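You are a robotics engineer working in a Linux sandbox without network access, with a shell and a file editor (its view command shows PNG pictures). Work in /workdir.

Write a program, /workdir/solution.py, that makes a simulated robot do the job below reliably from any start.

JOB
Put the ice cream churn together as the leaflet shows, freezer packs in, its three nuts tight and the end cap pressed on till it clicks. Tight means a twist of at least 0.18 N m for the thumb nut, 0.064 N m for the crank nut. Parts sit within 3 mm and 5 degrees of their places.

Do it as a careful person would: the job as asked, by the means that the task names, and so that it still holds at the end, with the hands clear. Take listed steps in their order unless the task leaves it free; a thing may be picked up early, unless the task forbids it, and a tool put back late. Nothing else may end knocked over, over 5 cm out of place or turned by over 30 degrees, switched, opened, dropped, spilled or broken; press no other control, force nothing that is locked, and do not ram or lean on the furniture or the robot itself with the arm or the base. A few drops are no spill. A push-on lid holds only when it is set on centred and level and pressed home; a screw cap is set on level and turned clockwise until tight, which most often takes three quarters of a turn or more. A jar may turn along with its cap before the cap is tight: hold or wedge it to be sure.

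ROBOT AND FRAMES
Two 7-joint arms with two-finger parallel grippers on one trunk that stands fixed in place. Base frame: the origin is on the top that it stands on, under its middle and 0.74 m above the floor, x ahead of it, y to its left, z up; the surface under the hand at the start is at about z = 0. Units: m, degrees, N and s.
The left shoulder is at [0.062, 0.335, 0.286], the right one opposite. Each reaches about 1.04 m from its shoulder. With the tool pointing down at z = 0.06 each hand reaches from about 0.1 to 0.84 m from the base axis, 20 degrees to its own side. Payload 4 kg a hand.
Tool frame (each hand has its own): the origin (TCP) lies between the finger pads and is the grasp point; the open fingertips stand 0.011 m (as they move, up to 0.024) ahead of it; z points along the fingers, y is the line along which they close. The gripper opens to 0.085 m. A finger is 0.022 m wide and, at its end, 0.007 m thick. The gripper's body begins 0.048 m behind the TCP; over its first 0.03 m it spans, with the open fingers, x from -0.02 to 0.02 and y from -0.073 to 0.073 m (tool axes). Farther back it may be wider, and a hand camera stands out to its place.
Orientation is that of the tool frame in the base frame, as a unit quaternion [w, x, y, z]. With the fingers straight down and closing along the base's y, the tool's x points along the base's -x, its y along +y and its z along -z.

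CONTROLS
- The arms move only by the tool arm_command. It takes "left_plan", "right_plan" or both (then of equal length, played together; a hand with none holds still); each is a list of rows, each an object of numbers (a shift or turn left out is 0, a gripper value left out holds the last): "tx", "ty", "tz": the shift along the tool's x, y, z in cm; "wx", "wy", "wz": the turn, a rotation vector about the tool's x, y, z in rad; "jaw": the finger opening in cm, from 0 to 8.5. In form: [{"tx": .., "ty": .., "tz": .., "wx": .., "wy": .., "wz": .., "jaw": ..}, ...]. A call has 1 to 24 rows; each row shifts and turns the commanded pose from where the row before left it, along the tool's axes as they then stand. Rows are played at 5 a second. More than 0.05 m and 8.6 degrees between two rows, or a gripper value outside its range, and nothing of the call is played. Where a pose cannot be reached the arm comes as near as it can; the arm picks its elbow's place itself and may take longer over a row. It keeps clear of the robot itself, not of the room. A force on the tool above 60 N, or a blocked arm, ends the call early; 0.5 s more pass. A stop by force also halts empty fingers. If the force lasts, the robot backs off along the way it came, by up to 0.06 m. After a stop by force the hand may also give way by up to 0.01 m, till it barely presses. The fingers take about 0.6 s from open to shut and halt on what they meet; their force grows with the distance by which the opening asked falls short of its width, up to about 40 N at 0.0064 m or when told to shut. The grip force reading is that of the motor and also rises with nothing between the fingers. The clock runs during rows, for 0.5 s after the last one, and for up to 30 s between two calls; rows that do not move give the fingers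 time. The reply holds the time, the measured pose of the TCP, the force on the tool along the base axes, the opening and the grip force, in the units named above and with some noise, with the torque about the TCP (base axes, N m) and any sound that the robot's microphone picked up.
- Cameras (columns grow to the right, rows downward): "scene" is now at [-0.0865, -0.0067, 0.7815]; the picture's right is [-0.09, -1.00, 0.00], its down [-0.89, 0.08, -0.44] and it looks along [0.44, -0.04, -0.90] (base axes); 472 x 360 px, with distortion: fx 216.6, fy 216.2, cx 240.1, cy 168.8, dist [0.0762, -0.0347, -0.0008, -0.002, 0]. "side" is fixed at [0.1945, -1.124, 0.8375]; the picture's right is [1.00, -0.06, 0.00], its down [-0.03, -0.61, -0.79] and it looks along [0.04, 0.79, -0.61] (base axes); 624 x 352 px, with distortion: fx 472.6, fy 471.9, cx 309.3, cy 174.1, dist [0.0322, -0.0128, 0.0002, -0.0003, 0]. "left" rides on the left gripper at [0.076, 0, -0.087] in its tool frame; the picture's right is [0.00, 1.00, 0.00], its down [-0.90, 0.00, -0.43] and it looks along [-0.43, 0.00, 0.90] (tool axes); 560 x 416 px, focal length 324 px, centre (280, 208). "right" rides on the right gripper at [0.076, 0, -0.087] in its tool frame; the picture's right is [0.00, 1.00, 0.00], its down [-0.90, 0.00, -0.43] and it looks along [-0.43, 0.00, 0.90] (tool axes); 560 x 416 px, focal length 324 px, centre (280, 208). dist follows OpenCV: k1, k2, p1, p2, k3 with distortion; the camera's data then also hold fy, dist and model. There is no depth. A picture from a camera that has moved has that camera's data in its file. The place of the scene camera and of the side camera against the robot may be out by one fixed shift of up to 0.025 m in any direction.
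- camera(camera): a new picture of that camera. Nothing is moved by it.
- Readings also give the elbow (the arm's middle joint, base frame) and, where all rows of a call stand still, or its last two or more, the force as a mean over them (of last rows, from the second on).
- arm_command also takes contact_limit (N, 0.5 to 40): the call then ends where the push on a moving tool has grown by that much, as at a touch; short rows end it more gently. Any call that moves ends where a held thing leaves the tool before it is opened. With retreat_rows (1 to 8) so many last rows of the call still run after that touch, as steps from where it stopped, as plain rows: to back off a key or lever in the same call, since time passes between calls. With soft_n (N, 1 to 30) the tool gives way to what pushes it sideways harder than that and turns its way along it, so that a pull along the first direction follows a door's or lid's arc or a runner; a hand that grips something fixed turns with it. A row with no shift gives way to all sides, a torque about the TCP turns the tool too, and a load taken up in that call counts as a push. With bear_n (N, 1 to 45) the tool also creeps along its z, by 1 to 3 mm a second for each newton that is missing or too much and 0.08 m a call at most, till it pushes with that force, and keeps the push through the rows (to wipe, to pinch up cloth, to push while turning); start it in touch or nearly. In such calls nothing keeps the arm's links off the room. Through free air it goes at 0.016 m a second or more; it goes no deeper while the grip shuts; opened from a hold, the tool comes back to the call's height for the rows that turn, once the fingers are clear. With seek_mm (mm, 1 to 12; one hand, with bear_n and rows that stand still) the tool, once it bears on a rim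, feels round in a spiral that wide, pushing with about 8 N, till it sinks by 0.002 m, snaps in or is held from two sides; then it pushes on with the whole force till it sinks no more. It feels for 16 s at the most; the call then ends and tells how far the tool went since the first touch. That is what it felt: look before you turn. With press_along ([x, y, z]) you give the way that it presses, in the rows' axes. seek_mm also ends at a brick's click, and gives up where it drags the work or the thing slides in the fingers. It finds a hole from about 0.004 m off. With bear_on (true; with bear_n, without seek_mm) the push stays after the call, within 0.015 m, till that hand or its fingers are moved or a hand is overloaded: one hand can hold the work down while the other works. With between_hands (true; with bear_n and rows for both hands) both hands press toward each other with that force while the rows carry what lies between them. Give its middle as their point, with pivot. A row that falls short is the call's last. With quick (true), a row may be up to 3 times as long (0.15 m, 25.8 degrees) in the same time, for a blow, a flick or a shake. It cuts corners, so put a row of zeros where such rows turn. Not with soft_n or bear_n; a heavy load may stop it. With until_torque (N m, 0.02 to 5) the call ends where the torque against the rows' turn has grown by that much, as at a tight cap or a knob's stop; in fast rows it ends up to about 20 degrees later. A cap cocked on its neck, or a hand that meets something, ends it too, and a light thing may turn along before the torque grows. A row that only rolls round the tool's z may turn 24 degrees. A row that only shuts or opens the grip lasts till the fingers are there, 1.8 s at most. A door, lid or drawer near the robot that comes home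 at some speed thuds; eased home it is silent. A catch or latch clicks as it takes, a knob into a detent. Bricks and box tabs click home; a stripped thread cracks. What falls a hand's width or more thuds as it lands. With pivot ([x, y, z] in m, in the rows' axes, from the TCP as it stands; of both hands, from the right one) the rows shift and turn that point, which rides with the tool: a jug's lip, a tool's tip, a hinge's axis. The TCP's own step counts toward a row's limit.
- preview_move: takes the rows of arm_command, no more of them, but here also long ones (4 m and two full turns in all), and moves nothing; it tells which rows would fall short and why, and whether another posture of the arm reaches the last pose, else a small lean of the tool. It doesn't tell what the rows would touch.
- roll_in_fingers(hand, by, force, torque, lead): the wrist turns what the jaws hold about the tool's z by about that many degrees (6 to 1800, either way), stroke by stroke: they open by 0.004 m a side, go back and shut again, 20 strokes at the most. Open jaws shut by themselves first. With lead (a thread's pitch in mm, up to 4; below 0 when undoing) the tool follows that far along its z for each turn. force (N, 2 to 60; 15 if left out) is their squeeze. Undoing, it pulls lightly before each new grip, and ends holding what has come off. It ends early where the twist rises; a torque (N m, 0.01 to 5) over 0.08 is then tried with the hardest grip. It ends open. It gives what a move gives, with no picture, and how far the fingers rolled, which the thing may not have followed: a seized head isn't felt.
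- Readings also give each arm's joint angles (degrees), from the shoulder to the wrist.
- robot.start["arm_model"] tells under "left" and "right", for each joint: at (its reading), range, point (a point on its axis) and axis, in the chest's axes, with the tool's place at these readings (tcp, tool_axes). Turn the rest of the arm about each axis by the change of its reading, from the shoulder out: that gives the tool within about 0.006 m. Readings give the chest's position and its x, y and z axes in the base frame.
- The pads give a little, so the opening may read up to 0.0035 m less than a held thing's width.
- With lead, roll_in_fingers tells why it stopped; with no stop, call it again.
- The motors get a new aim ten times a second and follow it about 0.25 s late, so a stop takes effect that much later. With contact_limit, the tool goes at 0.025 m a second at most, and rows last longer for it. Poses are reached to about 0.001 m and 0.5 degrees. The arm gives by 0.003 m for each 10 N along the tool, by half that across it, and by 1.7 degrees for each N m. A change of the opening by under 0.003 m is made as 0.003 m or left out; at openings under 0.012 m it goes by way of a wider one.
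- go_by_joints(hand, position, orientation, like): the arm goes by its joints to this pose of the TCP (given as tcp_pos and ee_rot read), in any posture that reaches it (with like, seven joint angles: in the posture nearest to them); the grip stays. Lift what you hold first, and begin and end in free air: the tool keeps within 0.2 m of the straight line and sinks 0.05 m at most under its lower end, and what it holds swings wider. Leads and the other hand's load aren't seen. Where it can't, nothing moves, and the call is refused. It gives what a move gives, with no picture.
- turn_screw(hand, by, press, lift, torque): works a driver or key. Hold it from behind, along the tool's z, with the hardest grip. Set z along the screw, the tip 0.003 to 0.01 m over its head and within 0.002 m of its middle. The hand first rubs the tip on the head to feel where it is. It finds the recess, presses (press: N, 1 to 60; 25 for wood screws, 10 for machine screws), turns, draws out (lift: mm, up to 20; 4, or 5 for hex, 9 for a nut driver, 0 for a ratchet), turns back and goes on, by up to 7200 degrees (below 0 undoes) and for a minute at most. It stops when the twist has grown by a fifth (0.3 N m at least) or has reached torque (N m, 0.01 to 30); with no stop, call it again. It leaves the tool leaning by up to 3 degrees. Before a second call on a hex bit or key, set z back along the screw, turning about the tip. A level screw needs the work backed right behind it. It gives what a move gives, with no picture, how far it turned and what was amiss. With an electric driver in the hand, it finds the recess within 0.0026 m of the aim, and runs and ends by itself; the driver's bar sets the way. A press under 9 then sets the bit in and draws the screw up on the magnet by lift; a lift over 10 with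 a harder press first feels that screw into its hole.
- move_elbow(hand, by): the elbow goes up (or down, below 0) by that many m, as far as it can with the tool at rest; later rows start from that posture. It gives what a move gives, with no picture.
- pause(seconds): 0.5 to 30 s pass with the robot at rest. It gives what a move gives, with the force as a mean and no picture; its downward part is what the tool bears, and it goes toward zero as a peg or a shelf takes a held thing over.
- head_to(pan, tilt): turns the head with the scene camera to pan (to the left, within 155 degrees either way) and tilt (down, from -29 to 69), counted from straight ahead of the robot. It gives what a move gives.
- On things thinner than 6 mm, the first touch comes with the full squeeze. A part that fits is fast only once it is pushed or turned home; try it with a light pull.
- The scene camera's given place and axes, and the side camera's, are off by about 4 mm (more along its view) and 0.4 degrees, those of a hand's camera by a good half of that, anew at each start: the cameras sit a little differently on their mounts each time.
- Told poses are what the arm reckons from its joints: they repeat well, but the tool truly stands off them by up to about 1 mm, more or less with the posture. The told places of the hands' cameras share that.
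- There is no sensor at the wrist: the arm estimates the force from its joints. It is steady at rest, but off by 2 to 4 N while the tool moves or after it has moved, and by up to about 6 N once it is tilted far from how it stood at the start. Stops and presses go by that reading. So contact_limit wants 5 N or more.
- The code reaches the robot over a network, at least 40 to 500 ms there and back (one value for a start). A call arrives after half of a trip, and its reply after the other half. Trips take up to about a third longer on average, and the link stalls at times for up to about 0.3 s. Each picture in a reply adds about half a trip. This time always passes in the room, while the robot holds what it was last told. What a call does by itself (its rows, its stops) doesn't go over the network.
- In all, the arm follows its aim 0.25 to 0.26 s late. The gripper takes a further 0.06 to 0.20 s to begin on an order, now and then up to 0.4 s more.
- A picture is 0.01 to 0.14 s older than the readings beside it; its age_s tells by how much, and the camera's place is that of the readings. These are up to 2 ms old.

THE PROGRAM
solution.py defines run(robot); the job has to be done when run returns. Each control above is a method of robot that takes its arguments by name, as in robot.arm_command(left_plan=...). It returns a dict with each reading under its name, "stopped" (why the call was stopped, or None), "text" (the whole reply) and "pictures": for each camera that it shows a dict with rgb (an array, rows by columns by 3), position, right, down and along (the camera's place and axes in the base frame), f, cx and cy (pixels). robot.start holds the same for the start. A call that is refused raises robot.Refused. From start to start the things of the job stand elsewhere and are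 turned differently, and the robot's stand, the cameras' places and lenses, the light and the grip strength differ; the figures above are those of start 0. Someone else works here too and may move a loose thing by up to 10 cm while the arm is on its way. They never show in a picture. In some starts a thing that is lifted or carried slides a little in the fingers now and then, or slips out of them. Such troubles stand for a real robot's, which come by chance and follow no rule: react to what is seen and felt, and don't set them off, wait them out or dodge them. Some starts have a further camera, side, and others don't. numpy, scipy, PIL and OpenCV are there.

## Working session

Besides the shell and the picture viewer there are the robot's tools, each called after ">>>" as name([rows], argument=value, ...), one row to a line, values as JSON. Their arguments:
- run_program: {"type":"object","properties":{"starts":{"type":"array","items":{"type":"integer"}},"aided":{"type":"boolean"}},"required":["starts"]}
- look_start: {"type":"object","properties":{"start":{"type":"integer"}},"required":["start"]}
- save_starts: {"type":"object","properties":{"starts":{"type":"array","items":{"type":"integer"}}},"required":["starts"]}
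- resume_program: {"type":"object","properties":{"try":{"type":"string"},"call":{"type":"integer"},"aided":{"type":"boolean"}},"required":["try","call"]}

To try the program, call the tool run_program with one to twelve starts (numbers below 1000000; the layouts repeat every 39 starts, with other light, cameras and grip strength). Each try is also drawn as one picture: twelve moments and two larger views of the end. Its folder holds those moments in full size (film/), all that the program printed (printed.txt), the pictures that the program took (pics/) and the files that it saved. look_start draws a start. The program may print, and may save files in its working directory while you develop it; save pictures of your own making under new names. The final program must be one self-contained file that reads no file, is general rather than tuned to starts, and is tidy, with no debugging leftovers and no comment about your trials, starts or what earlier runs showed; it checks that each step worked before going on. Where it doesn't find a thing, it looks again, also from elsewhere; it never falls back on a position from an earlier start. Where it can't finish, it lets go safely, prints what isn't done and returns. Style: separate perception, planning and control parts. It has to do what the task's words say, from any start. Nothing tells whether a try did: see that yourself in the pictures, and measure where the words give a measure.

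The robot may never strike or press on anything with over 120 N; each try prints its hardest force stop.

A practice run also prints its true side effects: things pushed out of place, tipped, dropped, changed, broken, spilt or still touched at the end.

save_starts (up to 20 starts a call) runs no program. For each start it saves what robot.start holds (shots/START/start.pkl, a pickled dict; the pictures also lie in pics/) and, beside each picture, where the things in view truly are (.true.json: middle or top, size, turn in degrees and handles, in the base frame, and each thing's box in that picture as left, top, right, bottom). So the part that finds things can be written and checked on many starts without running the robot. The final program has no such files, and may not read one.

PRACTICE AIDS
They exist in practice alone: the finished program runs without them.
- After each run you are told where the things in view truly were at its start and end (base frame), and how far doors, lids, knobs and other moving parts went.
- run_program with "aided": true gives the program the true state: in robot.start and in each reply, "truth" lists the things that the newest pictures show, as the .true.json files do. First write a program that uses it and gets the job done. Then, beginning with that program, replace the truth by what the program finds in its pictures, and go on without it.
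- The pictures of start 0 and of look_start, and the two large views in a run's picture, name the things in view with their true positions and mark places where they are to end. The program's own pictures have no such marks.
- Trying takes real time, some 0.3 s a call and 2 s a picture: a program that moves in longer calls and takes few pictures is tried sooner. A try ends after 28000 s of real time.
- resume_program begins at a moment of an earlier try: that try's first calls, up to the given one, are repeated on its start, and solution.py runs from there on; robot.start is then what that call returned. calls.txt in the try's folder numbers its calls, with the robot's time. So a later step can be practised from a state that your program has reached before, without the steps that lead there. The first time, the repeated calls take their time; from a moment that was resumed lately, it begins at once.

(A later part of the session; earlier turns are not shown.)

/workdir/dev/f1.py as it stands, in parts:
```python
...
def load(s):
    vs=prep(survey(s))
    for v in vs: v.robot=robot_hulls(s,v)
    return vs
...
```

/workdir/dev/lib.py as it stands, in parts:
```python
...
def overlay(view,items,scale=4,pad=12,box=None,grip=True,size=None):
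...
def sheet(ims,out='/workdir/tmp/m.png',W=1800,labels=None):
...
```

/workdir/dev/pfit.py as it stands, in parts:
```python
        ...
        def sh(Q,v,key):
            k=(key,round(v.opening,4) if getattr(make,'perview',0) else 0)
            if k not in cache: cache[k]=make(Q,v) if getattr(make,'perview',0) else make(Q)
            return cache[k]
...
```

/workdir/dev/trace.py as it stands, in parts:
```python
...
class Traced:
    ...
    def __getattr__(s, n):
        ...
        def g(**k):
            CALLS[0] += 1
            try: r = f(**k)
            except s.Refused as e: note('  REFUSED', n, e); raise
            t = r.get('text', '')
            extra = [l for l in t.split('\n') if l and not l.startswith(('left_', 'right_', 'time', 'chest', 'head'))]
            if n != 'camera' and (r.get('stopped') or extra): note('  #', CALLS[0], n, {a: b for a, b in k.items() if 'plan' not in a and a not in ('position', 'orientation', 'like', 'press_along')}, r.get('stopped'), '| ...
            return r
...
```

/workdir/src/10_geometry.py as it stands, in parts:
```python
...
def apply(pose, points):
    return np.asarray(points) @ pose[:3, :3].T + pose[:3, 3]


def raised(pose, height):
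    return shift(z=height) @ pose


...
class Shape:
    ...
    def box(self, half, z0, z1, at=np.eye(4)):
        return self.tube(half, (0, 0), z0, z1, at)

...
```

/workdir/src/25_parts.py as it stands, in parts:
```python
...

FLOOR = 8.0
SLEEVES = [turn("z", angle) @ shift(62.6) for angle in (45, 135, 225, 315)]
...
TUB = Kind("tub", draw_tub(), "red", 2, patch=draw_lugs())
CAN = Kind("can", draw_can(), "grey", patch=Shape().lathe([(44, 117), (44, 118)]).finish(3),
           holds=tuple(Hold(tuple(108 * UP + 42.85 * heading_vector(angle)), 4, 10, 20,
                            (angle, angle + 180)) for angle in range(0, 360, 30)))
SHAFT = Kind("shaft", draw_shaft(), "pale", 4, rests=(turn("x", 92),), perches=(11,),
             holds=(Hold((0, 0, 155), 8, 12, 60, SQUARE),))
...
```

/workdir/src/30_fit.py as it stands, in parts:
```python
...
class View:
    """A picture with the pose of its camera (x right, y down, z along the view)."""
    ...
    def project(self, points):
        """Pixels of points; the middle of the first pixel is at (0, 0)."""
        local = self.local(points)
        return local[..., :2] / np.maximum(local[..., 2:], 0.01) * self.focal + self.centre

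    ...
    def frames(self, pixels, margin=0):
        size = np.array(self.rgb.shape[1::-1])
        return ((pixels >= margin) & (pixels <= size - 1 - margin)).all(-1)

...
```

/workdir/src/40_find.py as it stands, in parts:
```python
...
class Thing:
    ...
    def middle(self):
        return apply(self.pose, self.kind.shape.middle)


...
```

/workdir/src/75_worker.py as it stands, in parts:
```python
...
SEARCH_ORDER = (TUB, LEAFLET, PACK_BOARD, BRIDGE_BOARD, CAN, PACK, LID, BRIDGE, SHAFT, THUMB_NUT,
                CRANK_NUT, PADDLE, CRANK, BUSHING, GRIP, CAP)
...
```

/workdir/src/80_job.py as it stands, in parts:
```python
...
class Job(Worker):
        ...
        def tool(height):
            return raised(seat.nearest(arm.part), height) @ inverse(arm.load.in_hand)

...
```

```bash
cd /workdir; grep -v "^  view" runs/011_start9/log.txt | cut -c1-260 | sed -n '23,200p'
```

```text
found freezer pack ([0.28 0.15 0.06] 0.000286 0.552)
found lid ([0.09 0.21 0.01] 0.000213 0.884)
found bridge ([0.34 -0.21 0.02] 5.7e-05 0.758)
found shaft ([0.46 0.15 0.10] 0.000201 0.74)
found thumb nut ([0.28 0.35 0.02] 3.02e-05 0.904)
found thumb nut ([0.22 0.35 0.02] 1.08e-05 0.897)
found crank nut ([0.45 -0.40 0.02] 4.59 0.75)
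found paddle ([0.46 -0.32 0.02] 3.99e-05 0.796)
found paddle ([0.34 -0.31 0.02] 4.21e-05 0.782)
found paddle ([0.24 -0.31 0.02] 5.26e-05 0.744)
found crank ([0.32 -0.40 0.04] 6.59e-05 0.806)
found bushing ([0.18 -0.49 0.01] 89.4 0.835)
found crank grip ([0.34 -0.46 0.03] 0.000122 0.561)
found end cap ([0.16 -0.35 0.01] 2.08e-05 0.721)
== step 1 can call 40 t 45.9 71 real 78.8
plan left 0 0.018 0.414 1.07 True
  # 41 arm_command {} None right joints allow a turn about the tool's z of: [240.0, -260.0]
  # 43 arm_command {} None left joints allow a turn about the tool's z of: [180.0, -180.0]
  # 44 arm_command {} None left joints allow a turn about the tool's z of: [180.0, -180.0]
inspect can True 1 0.915 0.000682 [-0.11 0.21 0.00]
plan left 0 0.018 0.0595 0.377 True
  # 47 arm_command {} None left joints allow a turn about the tool's z of: [240.0, -260.0]
  # 48 arm_command {'contact_limit': 7} None left joints allow a turn about the tool's z of: [240.0, -250.0]
  # 49 arm_command {'contact_limit': 7} None left joints allow a turn about the tool's z of: [240.0, -250.0]
grip False [-0.19 -0.11 0.39] [0.12 0.11 -0.00]
  # 50 arm_command {} None left joints allow a turn about the tool's z of: [240.0, -250.0]
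width 4
  # 51 arm_command {} None left joints allow a turn about the tool's z of: [170.0, -190.0]
  # 53 arm_command {} None left joints allow a turn about the tool's z of: [230.0, -240.0]
in hand 0.85 459 [0.26 -0.65 -0.05] [0.33 0.18 0.00]
refit tub 0.716 439 [0.27 0.01 0.00] [-0.00 -0.00 0.03]
  # 55 arm_command {} None left joints allow a turn about the tool's z of: [230.0, -240.0]
  # 56 arm_command {'contact_limit': 7} None left joints allow a turn about the tool's z of: [230.0, -240.0]
  # 57 arm_command {'contact_limit': 7} None left joints allow a turn about the tool's z of: [230.0, -240.0]
insert False [-0.62 -0.76 25.22] [0.04 -0.14 0.00]
  # 58 arm_command {'contact_limit': 7} None left joints allow a turn about the tool's z of: [230.0, -240.0]
insert False [0.50 0.04 16.02] [-0.09 0.06 -0.00]
  # 59 arm_command {'contact_limit': 7} stopped in row 6 (left hand): the force on the tool changed by as much as was asked; the commanded pose now lies on the row's line, as far along as the tool got left joints allow a turn about the tool's z of: [230.0, -24
insert True [0.50 -0.26 4.22] [-0.09 0.06 -0.00]
  # 60 arm_command {'bear_n': 10, 'seek_mm': 4} None left joints allow a turn about the tool's z of: [230.0, -230.0]|the left tool went since the first touch: [-0.0042, 0.0038, 0.0001]
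seek [-1.09 -0.16 3.91]
  # 61 arm_command {} None left joints allow a turn about the tool's z of: [230.0, -240.0]
  # 62 arm_command {} None left joints allow a turn about the tool's z of: [230.0, -250.0]
== step 2 shaft call 63 t 159 100 real 180
plan left 0 0.022 0.175 0.253 True
  # 64 arm_command {} None left joints allow a turn about the tool's z of: [230.0, -250.0]
inspect shaft True 1 0.772 0.00108 [-0.21 0.04 -0.00]
plan left 0 0.022 0.0525 0.301 True
  # 67 arm_command {} None left joints allow a turn about the tool's z of: [260.0, -210.0]
  # 68 arm_command {'contact_limit': 7} None left joints allow a turn about the tool's z of: [260.0, -210.0]
  # 69 arm_command {'contact_limit': 7} None left joints allow a turn about the tool's z of: [260.0, -210.0]
grip False [-0.08 -0.13 -0.02] [0.23 -0.00 -0.06]
  # 70 arm_command {} None left joints allow a turn about the tool's z of: [260.0, -210.0]
width 7.9
  # 71 arm_command {} None left joints allow a turn about the tool's z of: [250.0, -160.0]
  # 73 arm_command {} None left joints allow a turn about the tool's z of: [290.0, -120.0]
in hand 0.806 205 [0.33 -0.00 -0.18] [0.02 0.37 -0.00]
refit tub 0.747 529 [-0.15 -0.25 0.00] [0.00 -0.00 -0.01]
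refit can 0.748 309 [-0.62 0.52 -0.00] [0.00 -0.00 0.00]
  # 75 arm_command {} None left joints allow a turn about the tool's z of: [290.0, -120.0]
  # 76 arm_command {'contact_limit': 7} None left joints allow a turn about the tool's z of: [300.0, -160.0]
insert False [-0.73 -0.61 25.17] [-0.00 0.10 0.35]
  # 77 arm_command {'contact_limit': 7} None left joints allow a turn about the tool's z of: [300.0, -160.0]
insert False [-0.83 0.29 17.27] [-0.01 0.10 -0.22]
  # 78 arm_command {'contact_limit': 7} stopped in row 7 (left hand): the force on the tool changed by as much as was asked; the commanded pose now lies on the row's line, as far along as the tool got left joints allow a turn about the tool's z of: [300.0, -16
insert True [0.10 -0.23 6.37] [-0.00 -0.02 -0.22]
  # 79 arm_command {'bear_n': 10, 'seek_mm': 4} None left joints allow a turn about the tool's z of: [300.0, -160.0]|the left tool went since the first touch: [0.0004, -0.0005, -0.0011]
seek [0.60 -0.73 4.97]
  # 80 arm_command {} None left joints allow a turn about the tool's z of: [300.0, -160.0]
  # 81 arm_command {} None left joints allow a turn about the tool's z of: [290.0, -130.0]
== step 3 paddle call 82 t 213 100 real 258
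plan right 0 0.032 0.488 1.56 True
  # 83 arm_command {} None left joints allow a turn about the tool's z of: [290.0, -130.0]
  # 85 arm_command {} None right joints allow a turn about the tool's z of: [180.0, -180.0]
  # 86 arm_command {} None right joints allow a turn about the tool's z of: [180.0, -180.0]
inspect paddle True 1 0.691 0.000164 [0.26 -0.94 -0.01]
plan right 0 0.032 0.0546 0.752 True
  # 89 arm_command {} None right joints allow a turn about the tool's z of: [210.0, -260.0]
  # 90 arm_command {'contact_limit': 7} None right joints allow a turn about the tool's z of: [210.0, -260.0]
  # 91 arm_command {'contact_limit': 7} None right joints allow a turn about the tool's z of: [210.0, -260.0]
grip False [-0.26 0.30 0.40] [-0.14 -0.09 -0.03]
  # 92 arm_command {} None right joints allow a turn about the tool's z of: [210.0, -260.0]
width 18
  # 93 arm_command {} None right joints allow a turn about the tool's z of: [160.0, -270.0]
in hand 0.647 384 [-0.68 -0.02 -0.33] [0.01 1.64 0.02]
refit tub 0.682 439 [-0.17 0.35 0.00] [-0.00 -0.00 0.01]
refit can 0.652 318 [0.82 -0.39 -0.00] [0.00 -0.00 0.00]
refit shaft 0.797 99 [-0.42 0.08 0.00] [0.00 0.00 -0.06]
  # 96 arm_command {} None right joints allow a turn about the tool's z of: [120.0, -240.0]
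  # 97 arm_command {'contact_limit': 7} None right joints allow a turn about the tool's z of: [120.0, -240.0]
insert False [-0.97 -0.39 98.85] [-0.14 0.07 -0.05]
  # 98 arm_command {'contact_limit': 7} None right joints allow a turn about the tool's z of: [120.0, -240.0]
insert False [0.33 0.31 89.85] [-0.14 0.07 -0.05]
  # 99 arm_command {'contact_limit': 7} None right joints allow a turn about the tool's z of: [170.0, -320.0]
  # 100 arm_command {'contact_limit': 7} None right joints allow a turn about the tool's z of: [170.0, -320.0]
insert False [0.88 0.81 0.96] [0.33 -0.02 -0.05]
  # 101 arm_command {} None right joints allow a turn about the tool's z of: [170.0, -320.0]
  # 102 arm_command {} None right joints allow a turn about the tool's z of: [120.0, -310.0]
== step 4 paddle call 103 t 222 261 real 321
plan right 0 0.032 1.32 1.8 True
  # 104 arm_command {} None right joints allow a turn about the tool's z of: [120.0, -240.0]
  # 106 arm_command {} None right joints allow a turn about the tool's z of: [220.0, -320.0]
inspect paddle True 1 0.699 0.000303 [0.58 -0.94 0.01]
plan right 0 0.032 1.05 1.69 True
  # 108 arm_command {} None right joints allow a turn about the tool's z of: [220.0, -320.0]
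  # 109 arm_command {'contact_limit': 7} None right joints allow a turn about the tool's z of: [200.0, -300.0]
  # 110 arm_command {'contact_limit': 7} None right joints allow a turn about the tool's z of: [200.0, -300.0]
grip False [0.28 -0.03 0.21] [0.02 -0.26 0.26]
  # 111 arm_command {} None right joints allow a turn about the tool's z of: [200.0, -300.0]
width 18
  # 112 arm_command {} None right joints allow a turn about the tool's z of: [120.0, -220.0]
in hand 0.676 384 [-0.86 -0.01 -0.28] [0.04 1.48 -0.04]
refit tub 0.67 437 [-0.10 0.03 0.00] [-0.00 -0.00 0.07]
refit can 0.68 316 [-0.04 -0.27 -0.00] [0.00 -0.00 -0.00]
refit shaft 0.661 64 [-0.48 -0.11 0.00] [0.00 -0.00 0.35]
  # 115 arm_command {} None right joints allow a turn about the tool's z of: [120.0, -240.0]
  # 116 arm_command {'contact_limit': 7} None right joints allow a turn about the tool's z of: [120.0, -240.0]
insert False [-0.10 -0.00 99.13] [0.44 -0.04 -0.29]
  # 117 arm_command {'contact_limit': 7} None right joints allow a turn about the tool's z of: [120.0, -240.0]
insert False [0.15 0.38 89.82] [-0.13 -0.07 0.17]
  # 118 arm_command {'contact_limit': 7} None right joints allow a turn about the tool's z of: [170.0, -320.0]
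  # 119 arm_command {'contact_limit': 7} None right joints allow a turn about the tool's z of: [170.0, -320.0]
insert False [1.25 -0.32 0.72] [-0.13 -0.06 -0.29]
  # 120 arm_command {} None right joints allow a turn about the tool's z of: [170.0, -320.0]
  # 121 arm_command {} None right joints allow a turn about the tool's z of: [120.0, -310.0]
== step 5 paddle call 122 t 222 300 real 377
plan left 0 0.032 0.787 1.88 True
  # 123 arm_command {} None right joints allow a turn about the tool's z of: [120.0, -240.0]
  # 125 arm_command {} None left joints allow a turn about the tool's z of: [180.0, -180.0]
inspect paddle True 1 0.733 0.000334 [0.44 -0.72 -0.00]
plan left 0 0.032 0.0352 0.733 True
  # 128 arm_command {} None left joints allow a turn about the tool's z of: [220.0, -160.0]
  # 129 arm_command {'contact_limit': 7} None left joints allow a turn about the tool's z of: [220.0, -160.0]
  # 130 arm_command {'contact_limit': 7} None left joints allow a turn about the tool's z of: [220.0, -160.0]
grip False [0.95 -0.33 -1.49] [0.04 0.11 0.18]
  # 131 arm_command {} None left joints allow a turn about the tool's z of: [220.0, -160.0]
width 18
  # 132 arm_command {} None left joints allow a turn about the tool's z of: [220.0, -160.0]
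in hand 0.681 370 [-0.21 0.02 -0.03] [-0.09 1.31 0.08]
refit tub 0.718 438 [0.05 -0.17 0.00] [0.00 -0.00 0.06]
refit can 0.721 313 [-0.34 -0.03 -0.00] [0.00 -0.00 0.00]
refit shaft 0.698 57 [-1.08 0.55 0.00] [0.00 -0.00 -0.32]
  # 135 arm_command {} None left joints allow a turn about the tool's z of: [290.0, -130.0]
  # 136 arm_command {'contact_limit': 7} None left joints allow a turn about the tool's z of: [300.0, -130.0]
insert False [-0.27 -0.03 98.95] [0.05 0.12 0.05]
  # 137 arm_command {'contact_limit': 7} None left joints allow a turn about the tool's z of: [300.0, -130.0]
insert False [-0.27 -0.03 89.45] [0.05 0.00 0.05]
  # 138 arm_command {'contact_limit': 7} None left joints allow a turn about the tool's z of: [300.0, -160.0]
  # 139 arm_command {'contact_limit': 7} None left joints allow a turn about the tool's z of: [290.0, -160.0]
insert False [1.53 -0.03 -0.05] [0.05 0.12 0.05]
  # 140 arm_command {} None left joints allow a turn about the tool's z of: [290.0, -160.0]
  # 141 arm_command {} None left joints allow a turn about the tool's z of: [300.0, -160.0]
== step 6 lid call 142 t 349 309 real 444
plan right 20 0.042 3.02 3.79 True
  # 143 arm_command {} None left joints allow a turn about the tool's z of: [290.0, -130.0]
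  # 145 arm_command {} None right joints allow a turn about the tool's z of: [180.0, -180.0]
  # 147 arm_command {} None right joints allow a turn about the tool's z of: [300.0, -130.0]
inspect lid True 1 0.89 0.000133 [0.55 -0.47 -0.02]
plan right 20 0.042 2.17 2.52 True
  # 149 arm_command {} None right joints allow a turn about the tool's z of: [300.0, -130.0]
  # 150 arm_command {'contact_limit': 7} None right joints allow a turn about the tool's z of: [270.0, -130.0]
  # 151 arm_command {'contact_limit': 7} None right joints allow a turn about the tool's z of: [30.0, -130.0]
grip False [0.50 -0.35 0.10] [0.08 -0.02 -0.04]
  # 152 arm_command {} None right joints allow a turn about the tool's z of: [30.0, -130.0]
width 27.2
  # 153 arm_command {} None right joints allow a turn about the tool's z of: [290.0, -130.0]
in hand 0.707 214 [0.44 -0.03 -1.17] [0.05 0.02 -0.00]
refit tub 0.685 329 [-0.30 -0.47 0.00] [0.00 -0.00 -0.30]
refit can 0.712 185 [-0.99 1.92 0.00] [-0.00 -0.00 -0.00]
refit shaft 0.743 46 [1.68 -0.01 0.00] [-0.00 0.00 1.35]
  # 156 arm_command {} None right joints allow a turn about the tool's z of: [280.0, -70.0]
  # 157 arm_command {'contact_limit': 7} None right joints allow a turn about the tool's z of: [290.0, -70.0]
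insert False [0.38 -0.42 77.47] [-0.10 0.10 0.00]
  # 158 arm_command {'contact_limit': 7} None right joints allow a turn about the tool's z of: [290.0, -70.0]
insert False [0.08 0.18 69.57] [-0.10 0.10 0.00]
  # 159 arm_command {'contact_limit': 7} stopped in row 24 (right hand): the force on the tool changed by as much as was asked; the commanded pose now lies on the row's line, as far along as the tool got right joints allow a turn about the tool's z of: [340.0,
insert True [0.75 0.45 5.96] [-0.08 -0.01 0.00]
  # 160 arm_command {'bear_n': 10, 'seek_mm': 4} None right joints allow a turn about the tool's z of: [350.0, -170.0]|the right tool went since the first touch: [0.0027, -0.0023, -0.0031]
```

```bash
cd /workdir; grep -v "^  view" runs/011_start0/log.txt | cut -c1-260 | sed -n '23,70p'
```

```text
found freezer pack ([0.22 0.15 0.06] 0.000187 0.676)
found lid ([0.10 0.18 0.01] 3.7e-05 0.806)
found bridge ([0.35 -0.21 0.02] 5.18e-05 0.769)
found shaft ([0.46 0.15 0.10] 0.000761 0.729)
found thumb nut ([0.29 0.34 0.02] 5.62e-05 0.893)
found thumb nut ([0.18 0.32 0.01] 41.7 0.784)
found crank nut ([0.27 -0.47 0.01] 24 0.76)
found paddle ([0.25 -0.30 0.02] 3.16e-05 0.815)
found paddle ([0.48 -0.32 0.02] 3.75e-05 0.807)
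found paddle ([0.35 -0.30 0.02] 8.88e-05 0.774)
found crank ([0.33 -0.39 0.04] 0.00012 0.834)
found bushing ([0.23 -0.38 0.02] 7.06e-05 0.87)
found crank grip ([0.44 -0.42 0.03] 0.000105 0.636)
found end cap ([0.37 -0.45 0.02] 8.37e-06 0.769)
== step 1 can call 40 t 39.1 60.1 real 75.1
plan left 0 0.018 0.417 1.06 True
  # 41 arm_command {} None right joints allow a turn about the tool's z of: [250.0, -260.0]
  # 43 arm_command {} None left joints allow a turn about the tool's z of: [180.0, -180.0]
  # 44 arm_command {} None left joints allow a turn about the tool's z of: [180.0, -180.0]
inspect can True 1 0.907 0.000757 [-0.85 -0.72 -0.01]
plan left 0 0.018 0.0629 0.378 True
  # 47 arm_command {} None left joints allow a turn about the tool's z of: [240.0, -260.0]
  # 48 arm_command {'contact_limit': 7} None left joints allow a turn about the tool's z of: [250.0, -260.0]
  # 49 arm_command {'contact_limit': 7} None left joints allow a turn about the tool's z of: [240.0, -260.0]
grip False [0.24 -0.48 -0.11] [-0.11 0.11 0.00]
  # 50 arm_command {} None left joints allow a turn about the tool's z of: [240.0, -260.0]
width 4.1
  # 51 arm_command {} None left joints allow a turn about the tool's z of: [170.0, -180.0]
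  # 53 arm_command {} None left joints allow a turn about the tool's z of: [230.0, -240.0]
in hand 0.846 453 [0.47 -0.71 -0.75] [0.04 0.09 -0.01]
refit tub 0.754 451 [0.61 -1.67 0.00] [0.00 0.00 0.19]
  # 55 arm_command {} None left joints allow a turn about the tool's z of: [230.0, -240.0]
  # 56 arm_command {'contact_limit': 7} None left joints allow a turn about the tool's z of: [230.0, -240.0]
insert False [0.82 -0.64 24.82] [0.04 -0.25 0.00]
  # 57 arm_command {'contact_limit': 7} None left joints allow a turn about the tool's z of: [230.0, -240.0]
insert False [1.13 -0.66 16.48] [0.09 -0.35 0.00]
  # 58 arm_command {'contact_limit': 7} stopped in row 6 (left hand): the force on the tool changed by as much as was asked; the commanded pose now lies on the row's line, as far along as the tool got left joints allow a turn about the tool's z of: [230.0, -24
insert True [-0.35 0.96 4.91] [0.05 0.16 0.00]
  # 59 arm_command {'bear_n': 10, 'seek_mm': 4} None left joints allow a turn about the tool's z of: [230.0, -240.0]|the left tool went since the first touch: [-0.0007, 0.0001, -0.0007]
seek [0.17 0.55 3.49]
  # 60 arm_command {} None left joints allow a turn about the tool's z of: [230.0, -240.0]
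  # 61 arm_command {} None left joints allow a turn about the tool's z of: [230.0, -250.0]
== step 2 shaft call 62 t 144 91.8 real 169
plan left 0 0.022 0.163 0.23 True
  # 63 arm_command {} None left joints allow a turn about the tool's z of: [230.0, -250.0]
inspect shaft True 1 0.776 0.00299 [-1.25 -0.38 0.00]
plan left 0 0.022 0.0518 0.291 True
  # 66 arm_command {} None left joints allow a turn about the tool's z of: [260.0, -210.0]
```

```bash
cd /workdir; cat > dev/lg.sh <<'E'
#!/bin/bash
# lg.sh run from-pattern lines
sed -E 's/(left|right) joints allow a turn about the tool.s z of: \[[^]]*\]\|?//; s/: the force on the tool changed.*tool got//' /workdir/runs/$1/log.txt | grep -v -E "^  # [0-9]+ arm_command \{('contact_limit': [0-9]+)?\} None *$" | awk -v p="$2" '$0~p{f=1} f' | head -${3:-60} | cut -c1-${4:-220}
E
chmod +x dev/lg.sh; dev/lg.sh 011_start9 "step 6" 90; dev/lg.sh 011_start0 "step 3" 20
python - <<'E'
p='/workdir/dev/trace.py'; s=open(p).read()
s=s.replace("('left_', 'right_', 'time', 'chest', 'head')","('left_', 'right_', 'time', 'chest', 'head', 'left joints', 'right joints')")
open(p,'w').write(s)
E
```

```text
== step 6 lid call 142 t 349 309 real 444
plan right 20 0.042 3.02 3.79 True
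  view 28 call 148
inspect lid True 1 0.89 0.000133 [0.55 -0.47 -0.02]
plan right 20 0.042 2.17 2.52 True
grip False [0.50 -0.35 0.10] [0.08 -0.02 -0.04]
width 27.2
  view 29 call 155
in hand 0.707 214 [0.44 -0.03 -1.17] [0.05 0.02 -0.00]
refit tub 0.685 329 [-0.30 -0.47 0.00] [0.00 -0.00 -0.30]
refit can 0.712 185 [-0.99 1.92 0.00] [-0.00 -0.00 -0.00]
refit shaft 0.743 46 [1.68 -0.01 0.00] [-0.00 0.00 1.35]
insert False [0.38 -0.42 77.47] [-0.10 0.10 0.00]
insert False [0.08 0.18 69.57] [-0.10 0.10 0.00]
  # 159 arm_command {'contact_limit': 7} stopped in row 24 (right hand)
insert True [0.75 0.45 5.96] [-0.08 -0.01 0.00]
  # 160 arm_command {'bear_n': 10, 'seek_mm': 4} None the right tool went since the first touch: [0.0027, -0.0023, -0.0031]
seek [3.24 -0.89 2.99]
  # 161 arm_command {'bear_n': 25} None 
press [3.14 -0.79 2.79]
  view 30 call 164
== step 7 freezer pack call 164 t 358 421 real 597
plan right 0 0.0309 0.409 2.19 True
  view 31 call 168
inspect freezer pack True 1 0.751 0.000896 [0.36 -0.09 0.00]
plan right 0 0.0309 0.0578 1.93 True
grip False [-0.08 -0.49 -0.16] [0.01 -0.34 -0.12]
width 16.7
  view 32 call 176
in hand 0.729 260 [-0.70 0.02 1.62] [0.06 0.08 2.28]
refit tub 0.676 397 [0.12 0.37 0.00] [-0.00 -0.00 -0.09]
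refit can 0 0 [0.00 0.00 0.00] [0.00 0.00 0.00]
refit shaft 0.686 44 [1.08 -1.05 0.00] [-0.00 0.00 -0.10]
insert False [-2.26 -0.67 38.20] [-0.12 0.23 -0.02]
insert False [0.56 -1.28 29.91] [-0.38 -0.16 0.09]
  # 181 arm_command {'contact_limit': 7} stopped in row 11 (right hand)
insert True [0.54 -0.38 3.30] [0.24 -0.13 -0.02]
  # 182 arm_command {'bear_n': 10, 'seek_mm': 4} None the right tool went since the first touch: [0.001, -0.0035, -0.0014]
seek [2.38 -2.23 1.50]
  view 33 call 185
== step 8 freezer pack call 185 t 358 487 real 711
plan right 0 0.0309 0.228 1.53 True
  view 34 call 189
inspect freezer pack True 1 0.553 0.000458 [-0.71 0.42 -0.00]
plan right 0 0.0309 0.0466 1.46 True
grip False [0.05 0.25 0.54] [0.11 -0.11 0.26]
width 16.7
  view 35 call 196
in hand 0.718 263 [0.03 0.06 -0.46] [0.27 -0.05 -0.23]
refit tub 0.688 372 [0.89 -0.21 0.00] [-0.00 0.00 0.26]
refit can 0 6 [0.00 0.00 0.00] [-0.00 0.00 -0.00]
refit shaft 0 0 [0.00 0.00 0.00] [0.00 0.00 0.00]
insert False [-1.33 0.11 40.78] [0.09 0.41 0.01]
insert False [0.53 -0.09 28.78] [0.18 -0.31 0.11]
  # 201 arm_command {'contact_limit': 7} stopped in row 10 (right hand)
insert True [0.03 0.91 3.78] [0.18 -0.31 0.11]
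  # 202 arm_command {'bear_n': 10, 'seek_mm': 4} None the right tool went since the first touch: [-0.0003, -0.0003, -0.0001]
seek [-0.67 0.50 3.67]
  view 36 call 205
== step 9 freezer pack call 205 t 358 546 real 823
plan right 0 0.0309 0.242 1.67 True
  view 37 call 209
inspect freezer pack True 1 0.667 0.000869 [-0.58 0.52 0.00]
plan right 0 0.0309 0.0517 1.54 True
grip False [-0.12 0.20 -0.36] [-0.00 0.12 -0.08]
width 16.7
  view 38 call 216
in hand 0.742 269 [0.25 -0.01 0.03] [0.16 -0.08 0.02]
refit tub 0.697 367 [-0.44 0.79 0.00] [-0.00 0.00 -0.33]
refit can 0 4 [0.00 0.00 0.00] [0.00 0.00 -0.00]
refit shaft 0 0 [0.00 0.00 0.00] [0.00 -0.00 -0.00]
insert False [1.38 1.13 37.39] [-0.34 0.03 0.14]
insert False [-0.11 0.24 30.19] [0.05 -0.23 -0.37]
  # 221 arm_command {'contact_limit': 7} stopped in row 11 (right hand)
insert True [-0.34 -0.21 4.18] [0.38 0.01 -0.11]
  # 222 arm_command {'bear_n': 10, 'seek_mm': 4} None the right tool went since the first touch: [-0.0027, -0.0032, -0.0015]
seek [-2.51 -2.71 2.78]
  view 39 call 225
== step 10 freezer pack call 225 t 358 605 real 939
plan right 60 0.0309 7.11 7.58 False
  view 40 call 229
inspect freezer pack True 1 0.747 90 [0.80 0.96 0.41]
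plan right 60 0.0309 7.33 7.88 False
grip False [0.18 -0.58 0.13] [-0.16 0.16 0.19]
width 16.7
  REFUSED go_by_joints it found no way there; nothing moved
Traceback (most recent call last):
  File "solution.py", line 2032, in run
    try: job.assemble(); print('finished')
         ~~~~~~~~~~~~^^
== step 3 paddle call 80 t 192 91.8 real 238
plan left 0 0.032 0.287 0.771 True
  view 19 call 83
  view 20 call 85
inspect paddle True 2 0.829 0.000122 [-0.52 -1.67 -0.00]
plan left 0 0.032 0.0342 0.759 True
grip False [0.80 0.26 -0.30] [-0.26 -0.02 -0.00]
width 0
Traceback (most recent call last):
  File "solution.py", line 2032, in run
    try: job.assemble(); print('finished')
         ~~~~~~~~~~~~^^
  File "solution.py", line 1978, in assemble
    self.install(seat)
    ~~~~~~~~~~~~^^^^^^
  File "solution.py", line 1954, in install
    arm, goal = self.fetch(thing, seat)
                ~~~~~~~~~~^^^^^^^^^^^^^
  File "solution.py", line 1859, in fetch
    self.grip(thing, transfer.pick)
```

View /workdir/runs/011_start9/film.png

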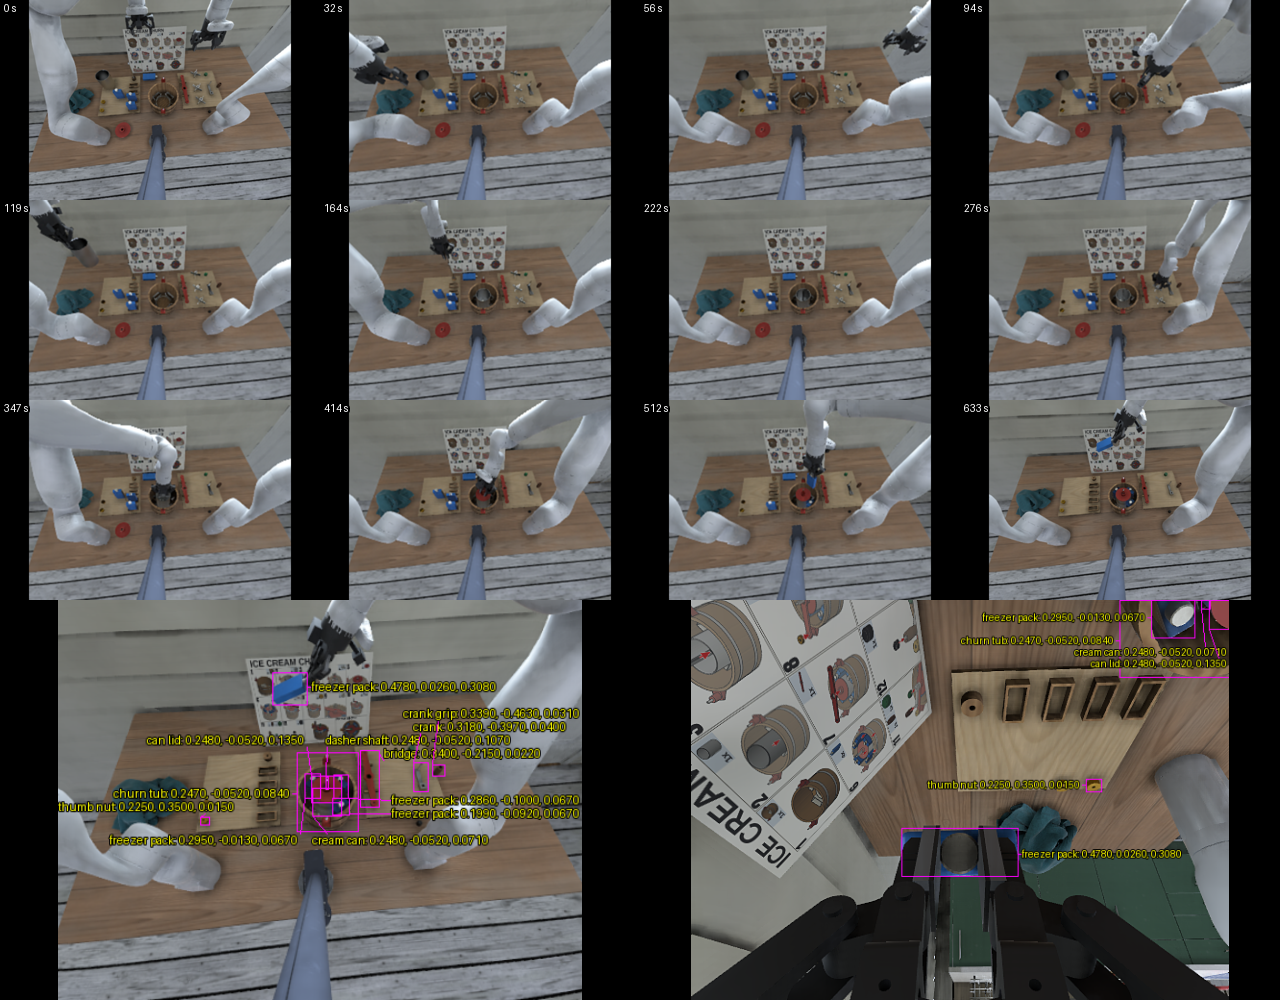

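```bash
cd /workdir; sed -i 's/^FLOOR = 8.0/FLOOR = 12.0/' src/25_parts.py; cat >> dev/lib.py <<'E'
def tview(run,n):
    d=pickle.load(open(f'/workdir/runs/{run}/v{n:03d}.pkl','rb')); v=View(d['rgb'],d['camera'],d['focal'],d['centre'],d['tool'],d['opening'])
    K={k.name:k for k in SEARCH_ORDER}
    v.side,v.tint,v.robot=d['side'],d['tint'],d['robot']; v.things=[Thing(K[n],p) for n,p in d['things']]
    v.load=d['load'] and Thing(K[d['load'][0]],v.tool@d['load'][1]); return v
def show(run,ns,ov=True,scale=1.0,W=1700):
    ims=[]
    for n in ns:
        v=tview(run,n); items=[t.body for t in v.things if t.kind.loose and v.frames(v.project(t.middle[None]),-150)[0]]+([v.load.body] if v.load else [])
        ims.append(overlay(v,items,scale=scale,box=np.array([0,0,560,416])) if ov and items else cv2.resize(v.rgb,None,fx=scale,fy=scale,interpolation=cv2.INTER_AREA if scale<1 else cv2.INTER_CUBIC))
    sheet(ims,W=W,labels=ns)
E
cd dev; python -c "
from lib import *
show('011_start9',[14,15,17,18,20,21,29,30,32],False)"
```

```text
(no output)
```

View /workdir/tmp/m.png

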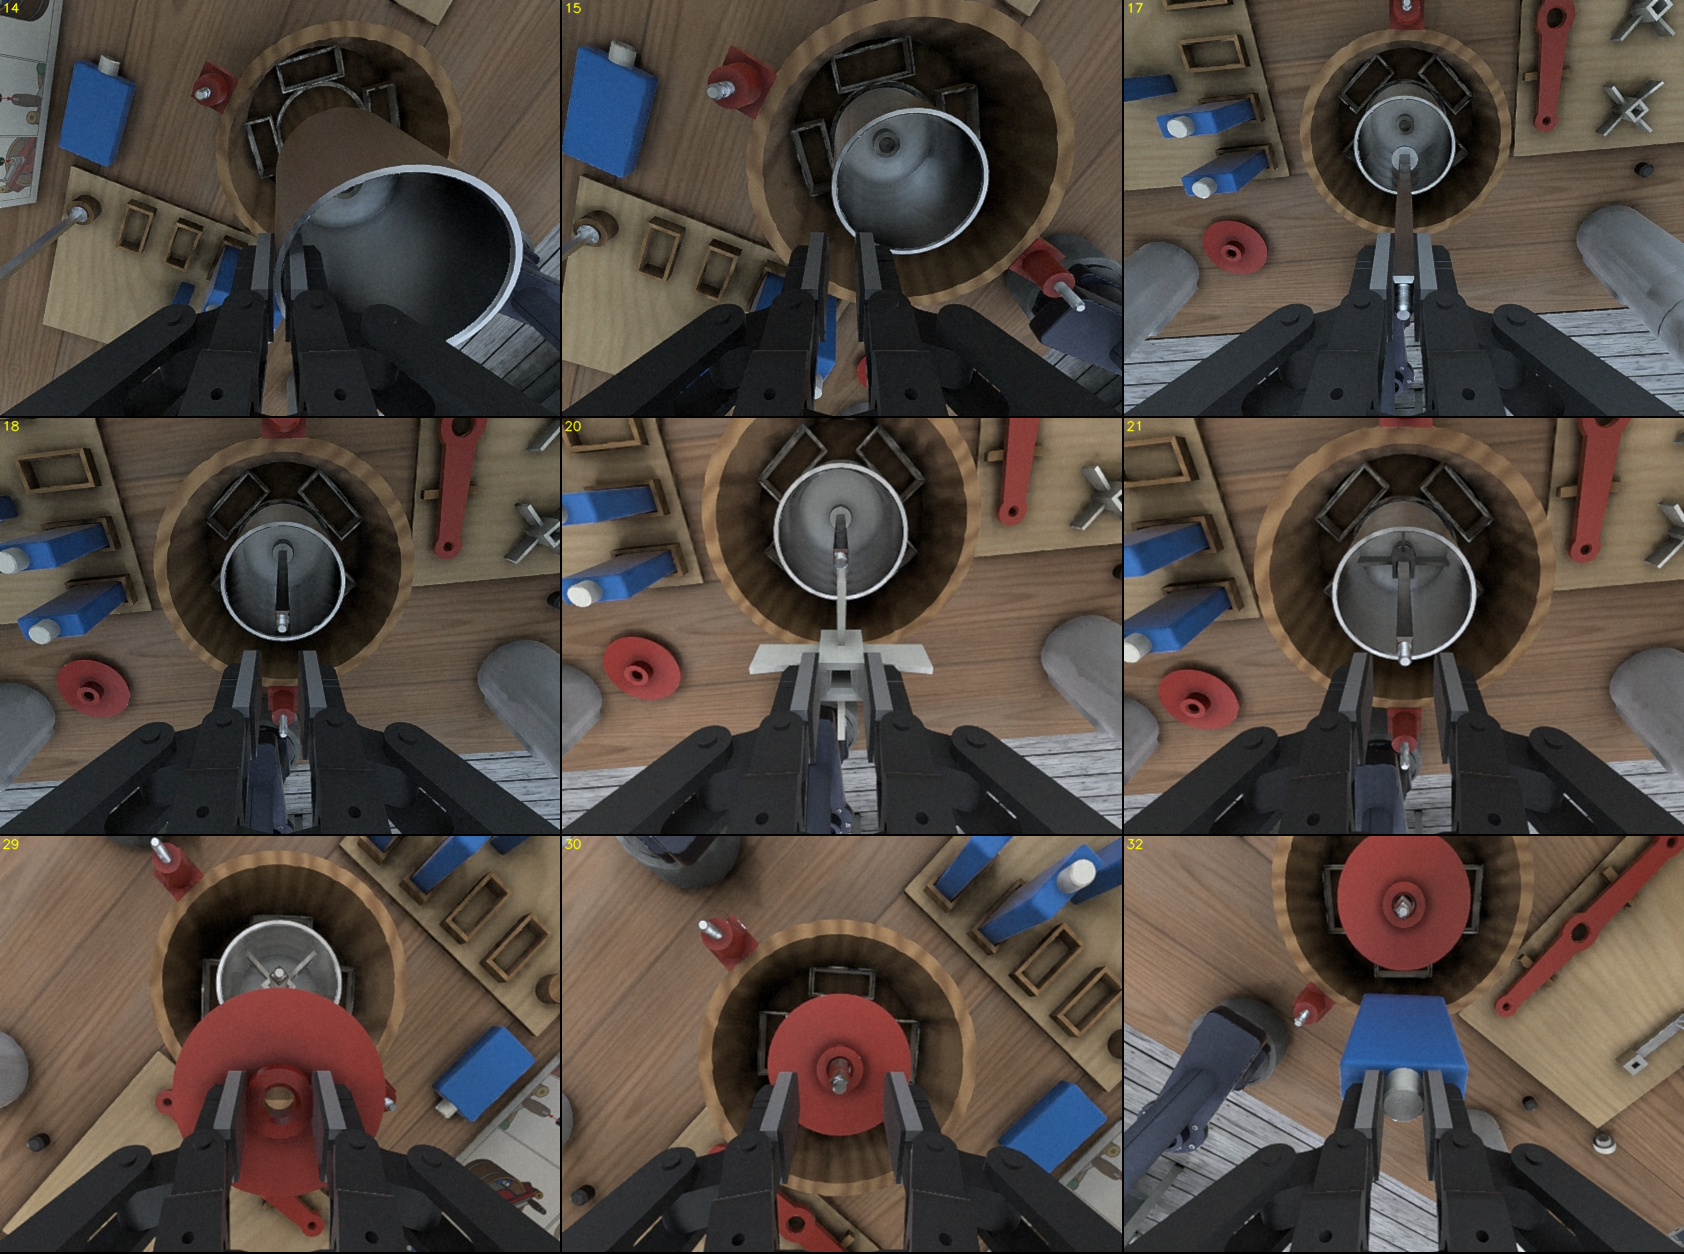

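```bash
cd /workdir; cat dev/pfit.py; cat dev/m4.py | head -40; cd dev; python - <<'E'
from lib import *
ims=[]
def crop(v,p,half,size=420,items=()):
    u=v.project(np.array(p)); h=half*v.focal/np.linalg.norm(v.eye-p); box=np.r_[u-h,u+h].astype(int).clip(0,[560,416,560,416])
    return overlay(v,list(items),box=box,size=size) if items else cv2.resize(v.rgb[box[1]:box[3],box[0]:box[2]],None,fx=size/(2*h),fy=size/(2*h),interpolation=cv2.INTER_CUBIC)
v=tview('011_start9',17); p=apply(v.load.pose,[0,0,.168]); ims+=[crop(v,p,0.02),crop(v,p,0.02,items=[v.load.body])]
v=tview('011_start9',21); sh=[t for t in v.things if t.kind is SHAFT][0]; sh.pose=raised(sh.pose,0.006); p=apply(sh.pose,[0,0,.168]); ims+=[crop(v,p,0.02),crop(v,p,0.02,items=[sh.body])]
v=tview('011_start9',15); tub=[t for t in v.things if t.kind is TUB][0]; can=[t for t in v.things if t.kind is CAN][0]; can.pose=raised(can.pose,.004); p=apply(tub.pose,[0,0,.03]); ims+=[crop(v,p,0.1),crop(v,p,0.1,items=[tub.body,can.body])]
p=apply(tub.pose,[-.104,0,.155]); ims+=[crop(v,p,0.025),crop(v,p,0.025,items=[tub.body])]
sheet(ims,W=1750)
E
```

```text
from lib import *
from scipy.optimize import least_squares
def matches(shape,pose,view,blockers=(),tol=1.2,grip=True):
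    c=Contours(shape,pose,view,list(blockers)+(gripper_bodies(view) if grip else []),4,700)
    if len(c.pixels)==0: return None
    off,w=nearest_edges(c.strength,np.zeros(len(c.pixels)),tol)
    ok=w>0.05
    return dict(px=(c.pixels+off[:,None]*c.normals)[ok],n=c.normals[ok],w=w[ok],p=apply(inverse(pose),c.points)[ok])
def resid(shape,pose,view,m):
    pts,tan=shape.contours(apply(inverse(pose),view.eye))
    _,i=cKDTree(pts).query(m['p']); p=apply(pose,pts[i]); t=tan[i]@pose[:3,:3].T
    u=view.project(p); a=unit(view.project(p+1e-4*t)-u); n=a[:,::-1]*[-1,1]; n*=np.sign((n*m['n']).sum(1))[:,None]
    return ((m['px']-u)*n).sum(1)*np.sqrt(m['w'])
def pfit(make,P,free,insts,rounds=4,tols=(2,1.4,1,0.8),prior=1.5,verbose=True):
    """insts: list of dict(pose,views,spread,[blockers]); make(P,view)->Shape"""
    P=dict(P)
    for r in range(rounds):
        cache={}
        def sh(Q,v,key):
            k=(key,round(v.opening,4) if getattr(make,'perview',0) else 0)
            if k not in cache: cache[k]=make(Q,v) if getattr(make,'perview',0) else make(Q)
            return cache[k]
        H=np.eye(len(free))/prior**2*1.0; g=np.zeros(len(free)); keep=[]; allr=[]
        for I in insts:
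            Jp=[];Jx=[];R=[]
            for v in I['views']:
                s0=sh(P,v,''); m=matches(s0,I['pose'],v,I.get('blockers',()),tols[min(r,len(tols)-1)],I.get('grip',True))
                if m is None or len(m['w'])<5: continue
                r0=resid(s0,I['pose'],v,m); R.append(r0)
                Jp.append(np.array([np.clip((resid(sh({**P,k:P[k]+0.05},v,k),I['pose'],v,m)-r0)/0.05,-8,8) for k in free]).T.reshape(len(r0),-1))
                piv=shift(*apply(I['pose'],s0.middle))
                Jx.append(np.array([(resid(s0,piv@nudge(I['spread'][:,k]*0.02)@inverse(piv)@I['pose'],v,m)-r0)/0.02 for k in range(6)]).T)
            if not R: continue
            R=np.concatenate(R);Jp=np.concatenate(Jp);Jx=np.concatenate(Jx); allr.append(R)
            w=1/(1+(R/0.7)**2); I.setdefault('tot',np.zeros(6))
            A=(Jx.T*w)@Jx+np.eye(6); Bm=(Jx.T*w)@Jp; b=(Jx.T*w)@R+I['tot']
            H+=(Jp.T*w)@Jp-Bm.T@np.linalg.solve(A,Bm); g+=(Jp.T*w)@R-Bm.T@np.linalg.solve(A,b); keep.append((I,A,Bm,b,piv))
        dp=-np.linalg.solve(H,g) if len(free) else np.zeros(0)
        for k,d in zip(free,dp): P[k]=round(float(P[k]+d),2)
        for I,A,Bm,b,piv in keep:
            dx=-np.linalg.solve(A,b+Bm@dp); I['tot']=I['tot']+dx; I['pose']=piv@nudge(I['spread']@dx)@inverse(piv)@I['pose']
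    if verbose: print('rms',np.sqrt((np.concatenate(allr)**2).mean()).round(3),{k:(P[k],round(float(s),2)) for k,s in zip(free,np.sqrt(np.diag(np.linalg.inv(H))))})
    return P
def desc(T): return f"{(T[:3,3]*1000).round(1)} tilt {tilt_of(T):.1f} yaw {yaw_of(T):.1f}"
from f1 import *
from pfit import pfit,desc
def lf(P):
    s=Shape(); w=P['w']
    s.edges=[np.array(e)*MM for e in([(0,-w,P['t']),(0,w,P['t'])],[(0,-w,P['t']),(P['L'],-w,P['H'])],[(0,w,P['t']),(P['L'],w,P['H'])],[(P['L'],-w,P['H']),(P['L'],w,P['H'])])]
    s.triangles=[np.array([[0,0,0],[0,0,1e-4],[1e-4,0,0]])]
    s.finish(3); s.middle=np.array([.08,0,.1]); s.radius=.25; return s
ims=[]
for s in(9,24,21):
    vs=load(s); T=dict(pickle.load(open(f'/workdir/tmp/found{s}.pkl','rb')))['leaflet']; print(desc(T))
    vs=sorted(vs,key=lambda v:-v.frames(v.project(apply(T,LEAFLET.shape.surface))).mean())[:3]
    P=dict(w=210,t=2,L=173,H=250)
    ims+=[overlay(v,[(lf(P),T)],1,box=np.array([0,0,560,416])) for v in vs]
sheet(ims,W=1700)
I=[]
for s in(9,24,21,0,5):
    vs=load(s); T=dict(pickle.load(open(f'/workdir/tmp/found{s}.pkl','rb')))['leaflet']
    vs=sorted(vs,key=lambda v:-v.frames(v.project(apply(T,LEAFLET.shape.surface))).mean())[:4]
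    I.append(dict(pose=T,views=vs,spread=freedom(.004,.0001,.01,.6)))
for L in(135,148,160,173):
    P=dict(w=210,t=2,L=L,H=np.sqrt(297**2-L*L)); print(L,[round(fit_shape(lf(P),i['pose'],i['views'],i['spread']).support,2) for i in I])
P=dict(w=210,t=2,L=148,H=257)
for i in I: i['pose']=fit_shape(lf(P),i['pose'],i['views'],i['spread']).pose
print(pfit(lf,P,['w','L'],I,rounds=5,prior=5))
```

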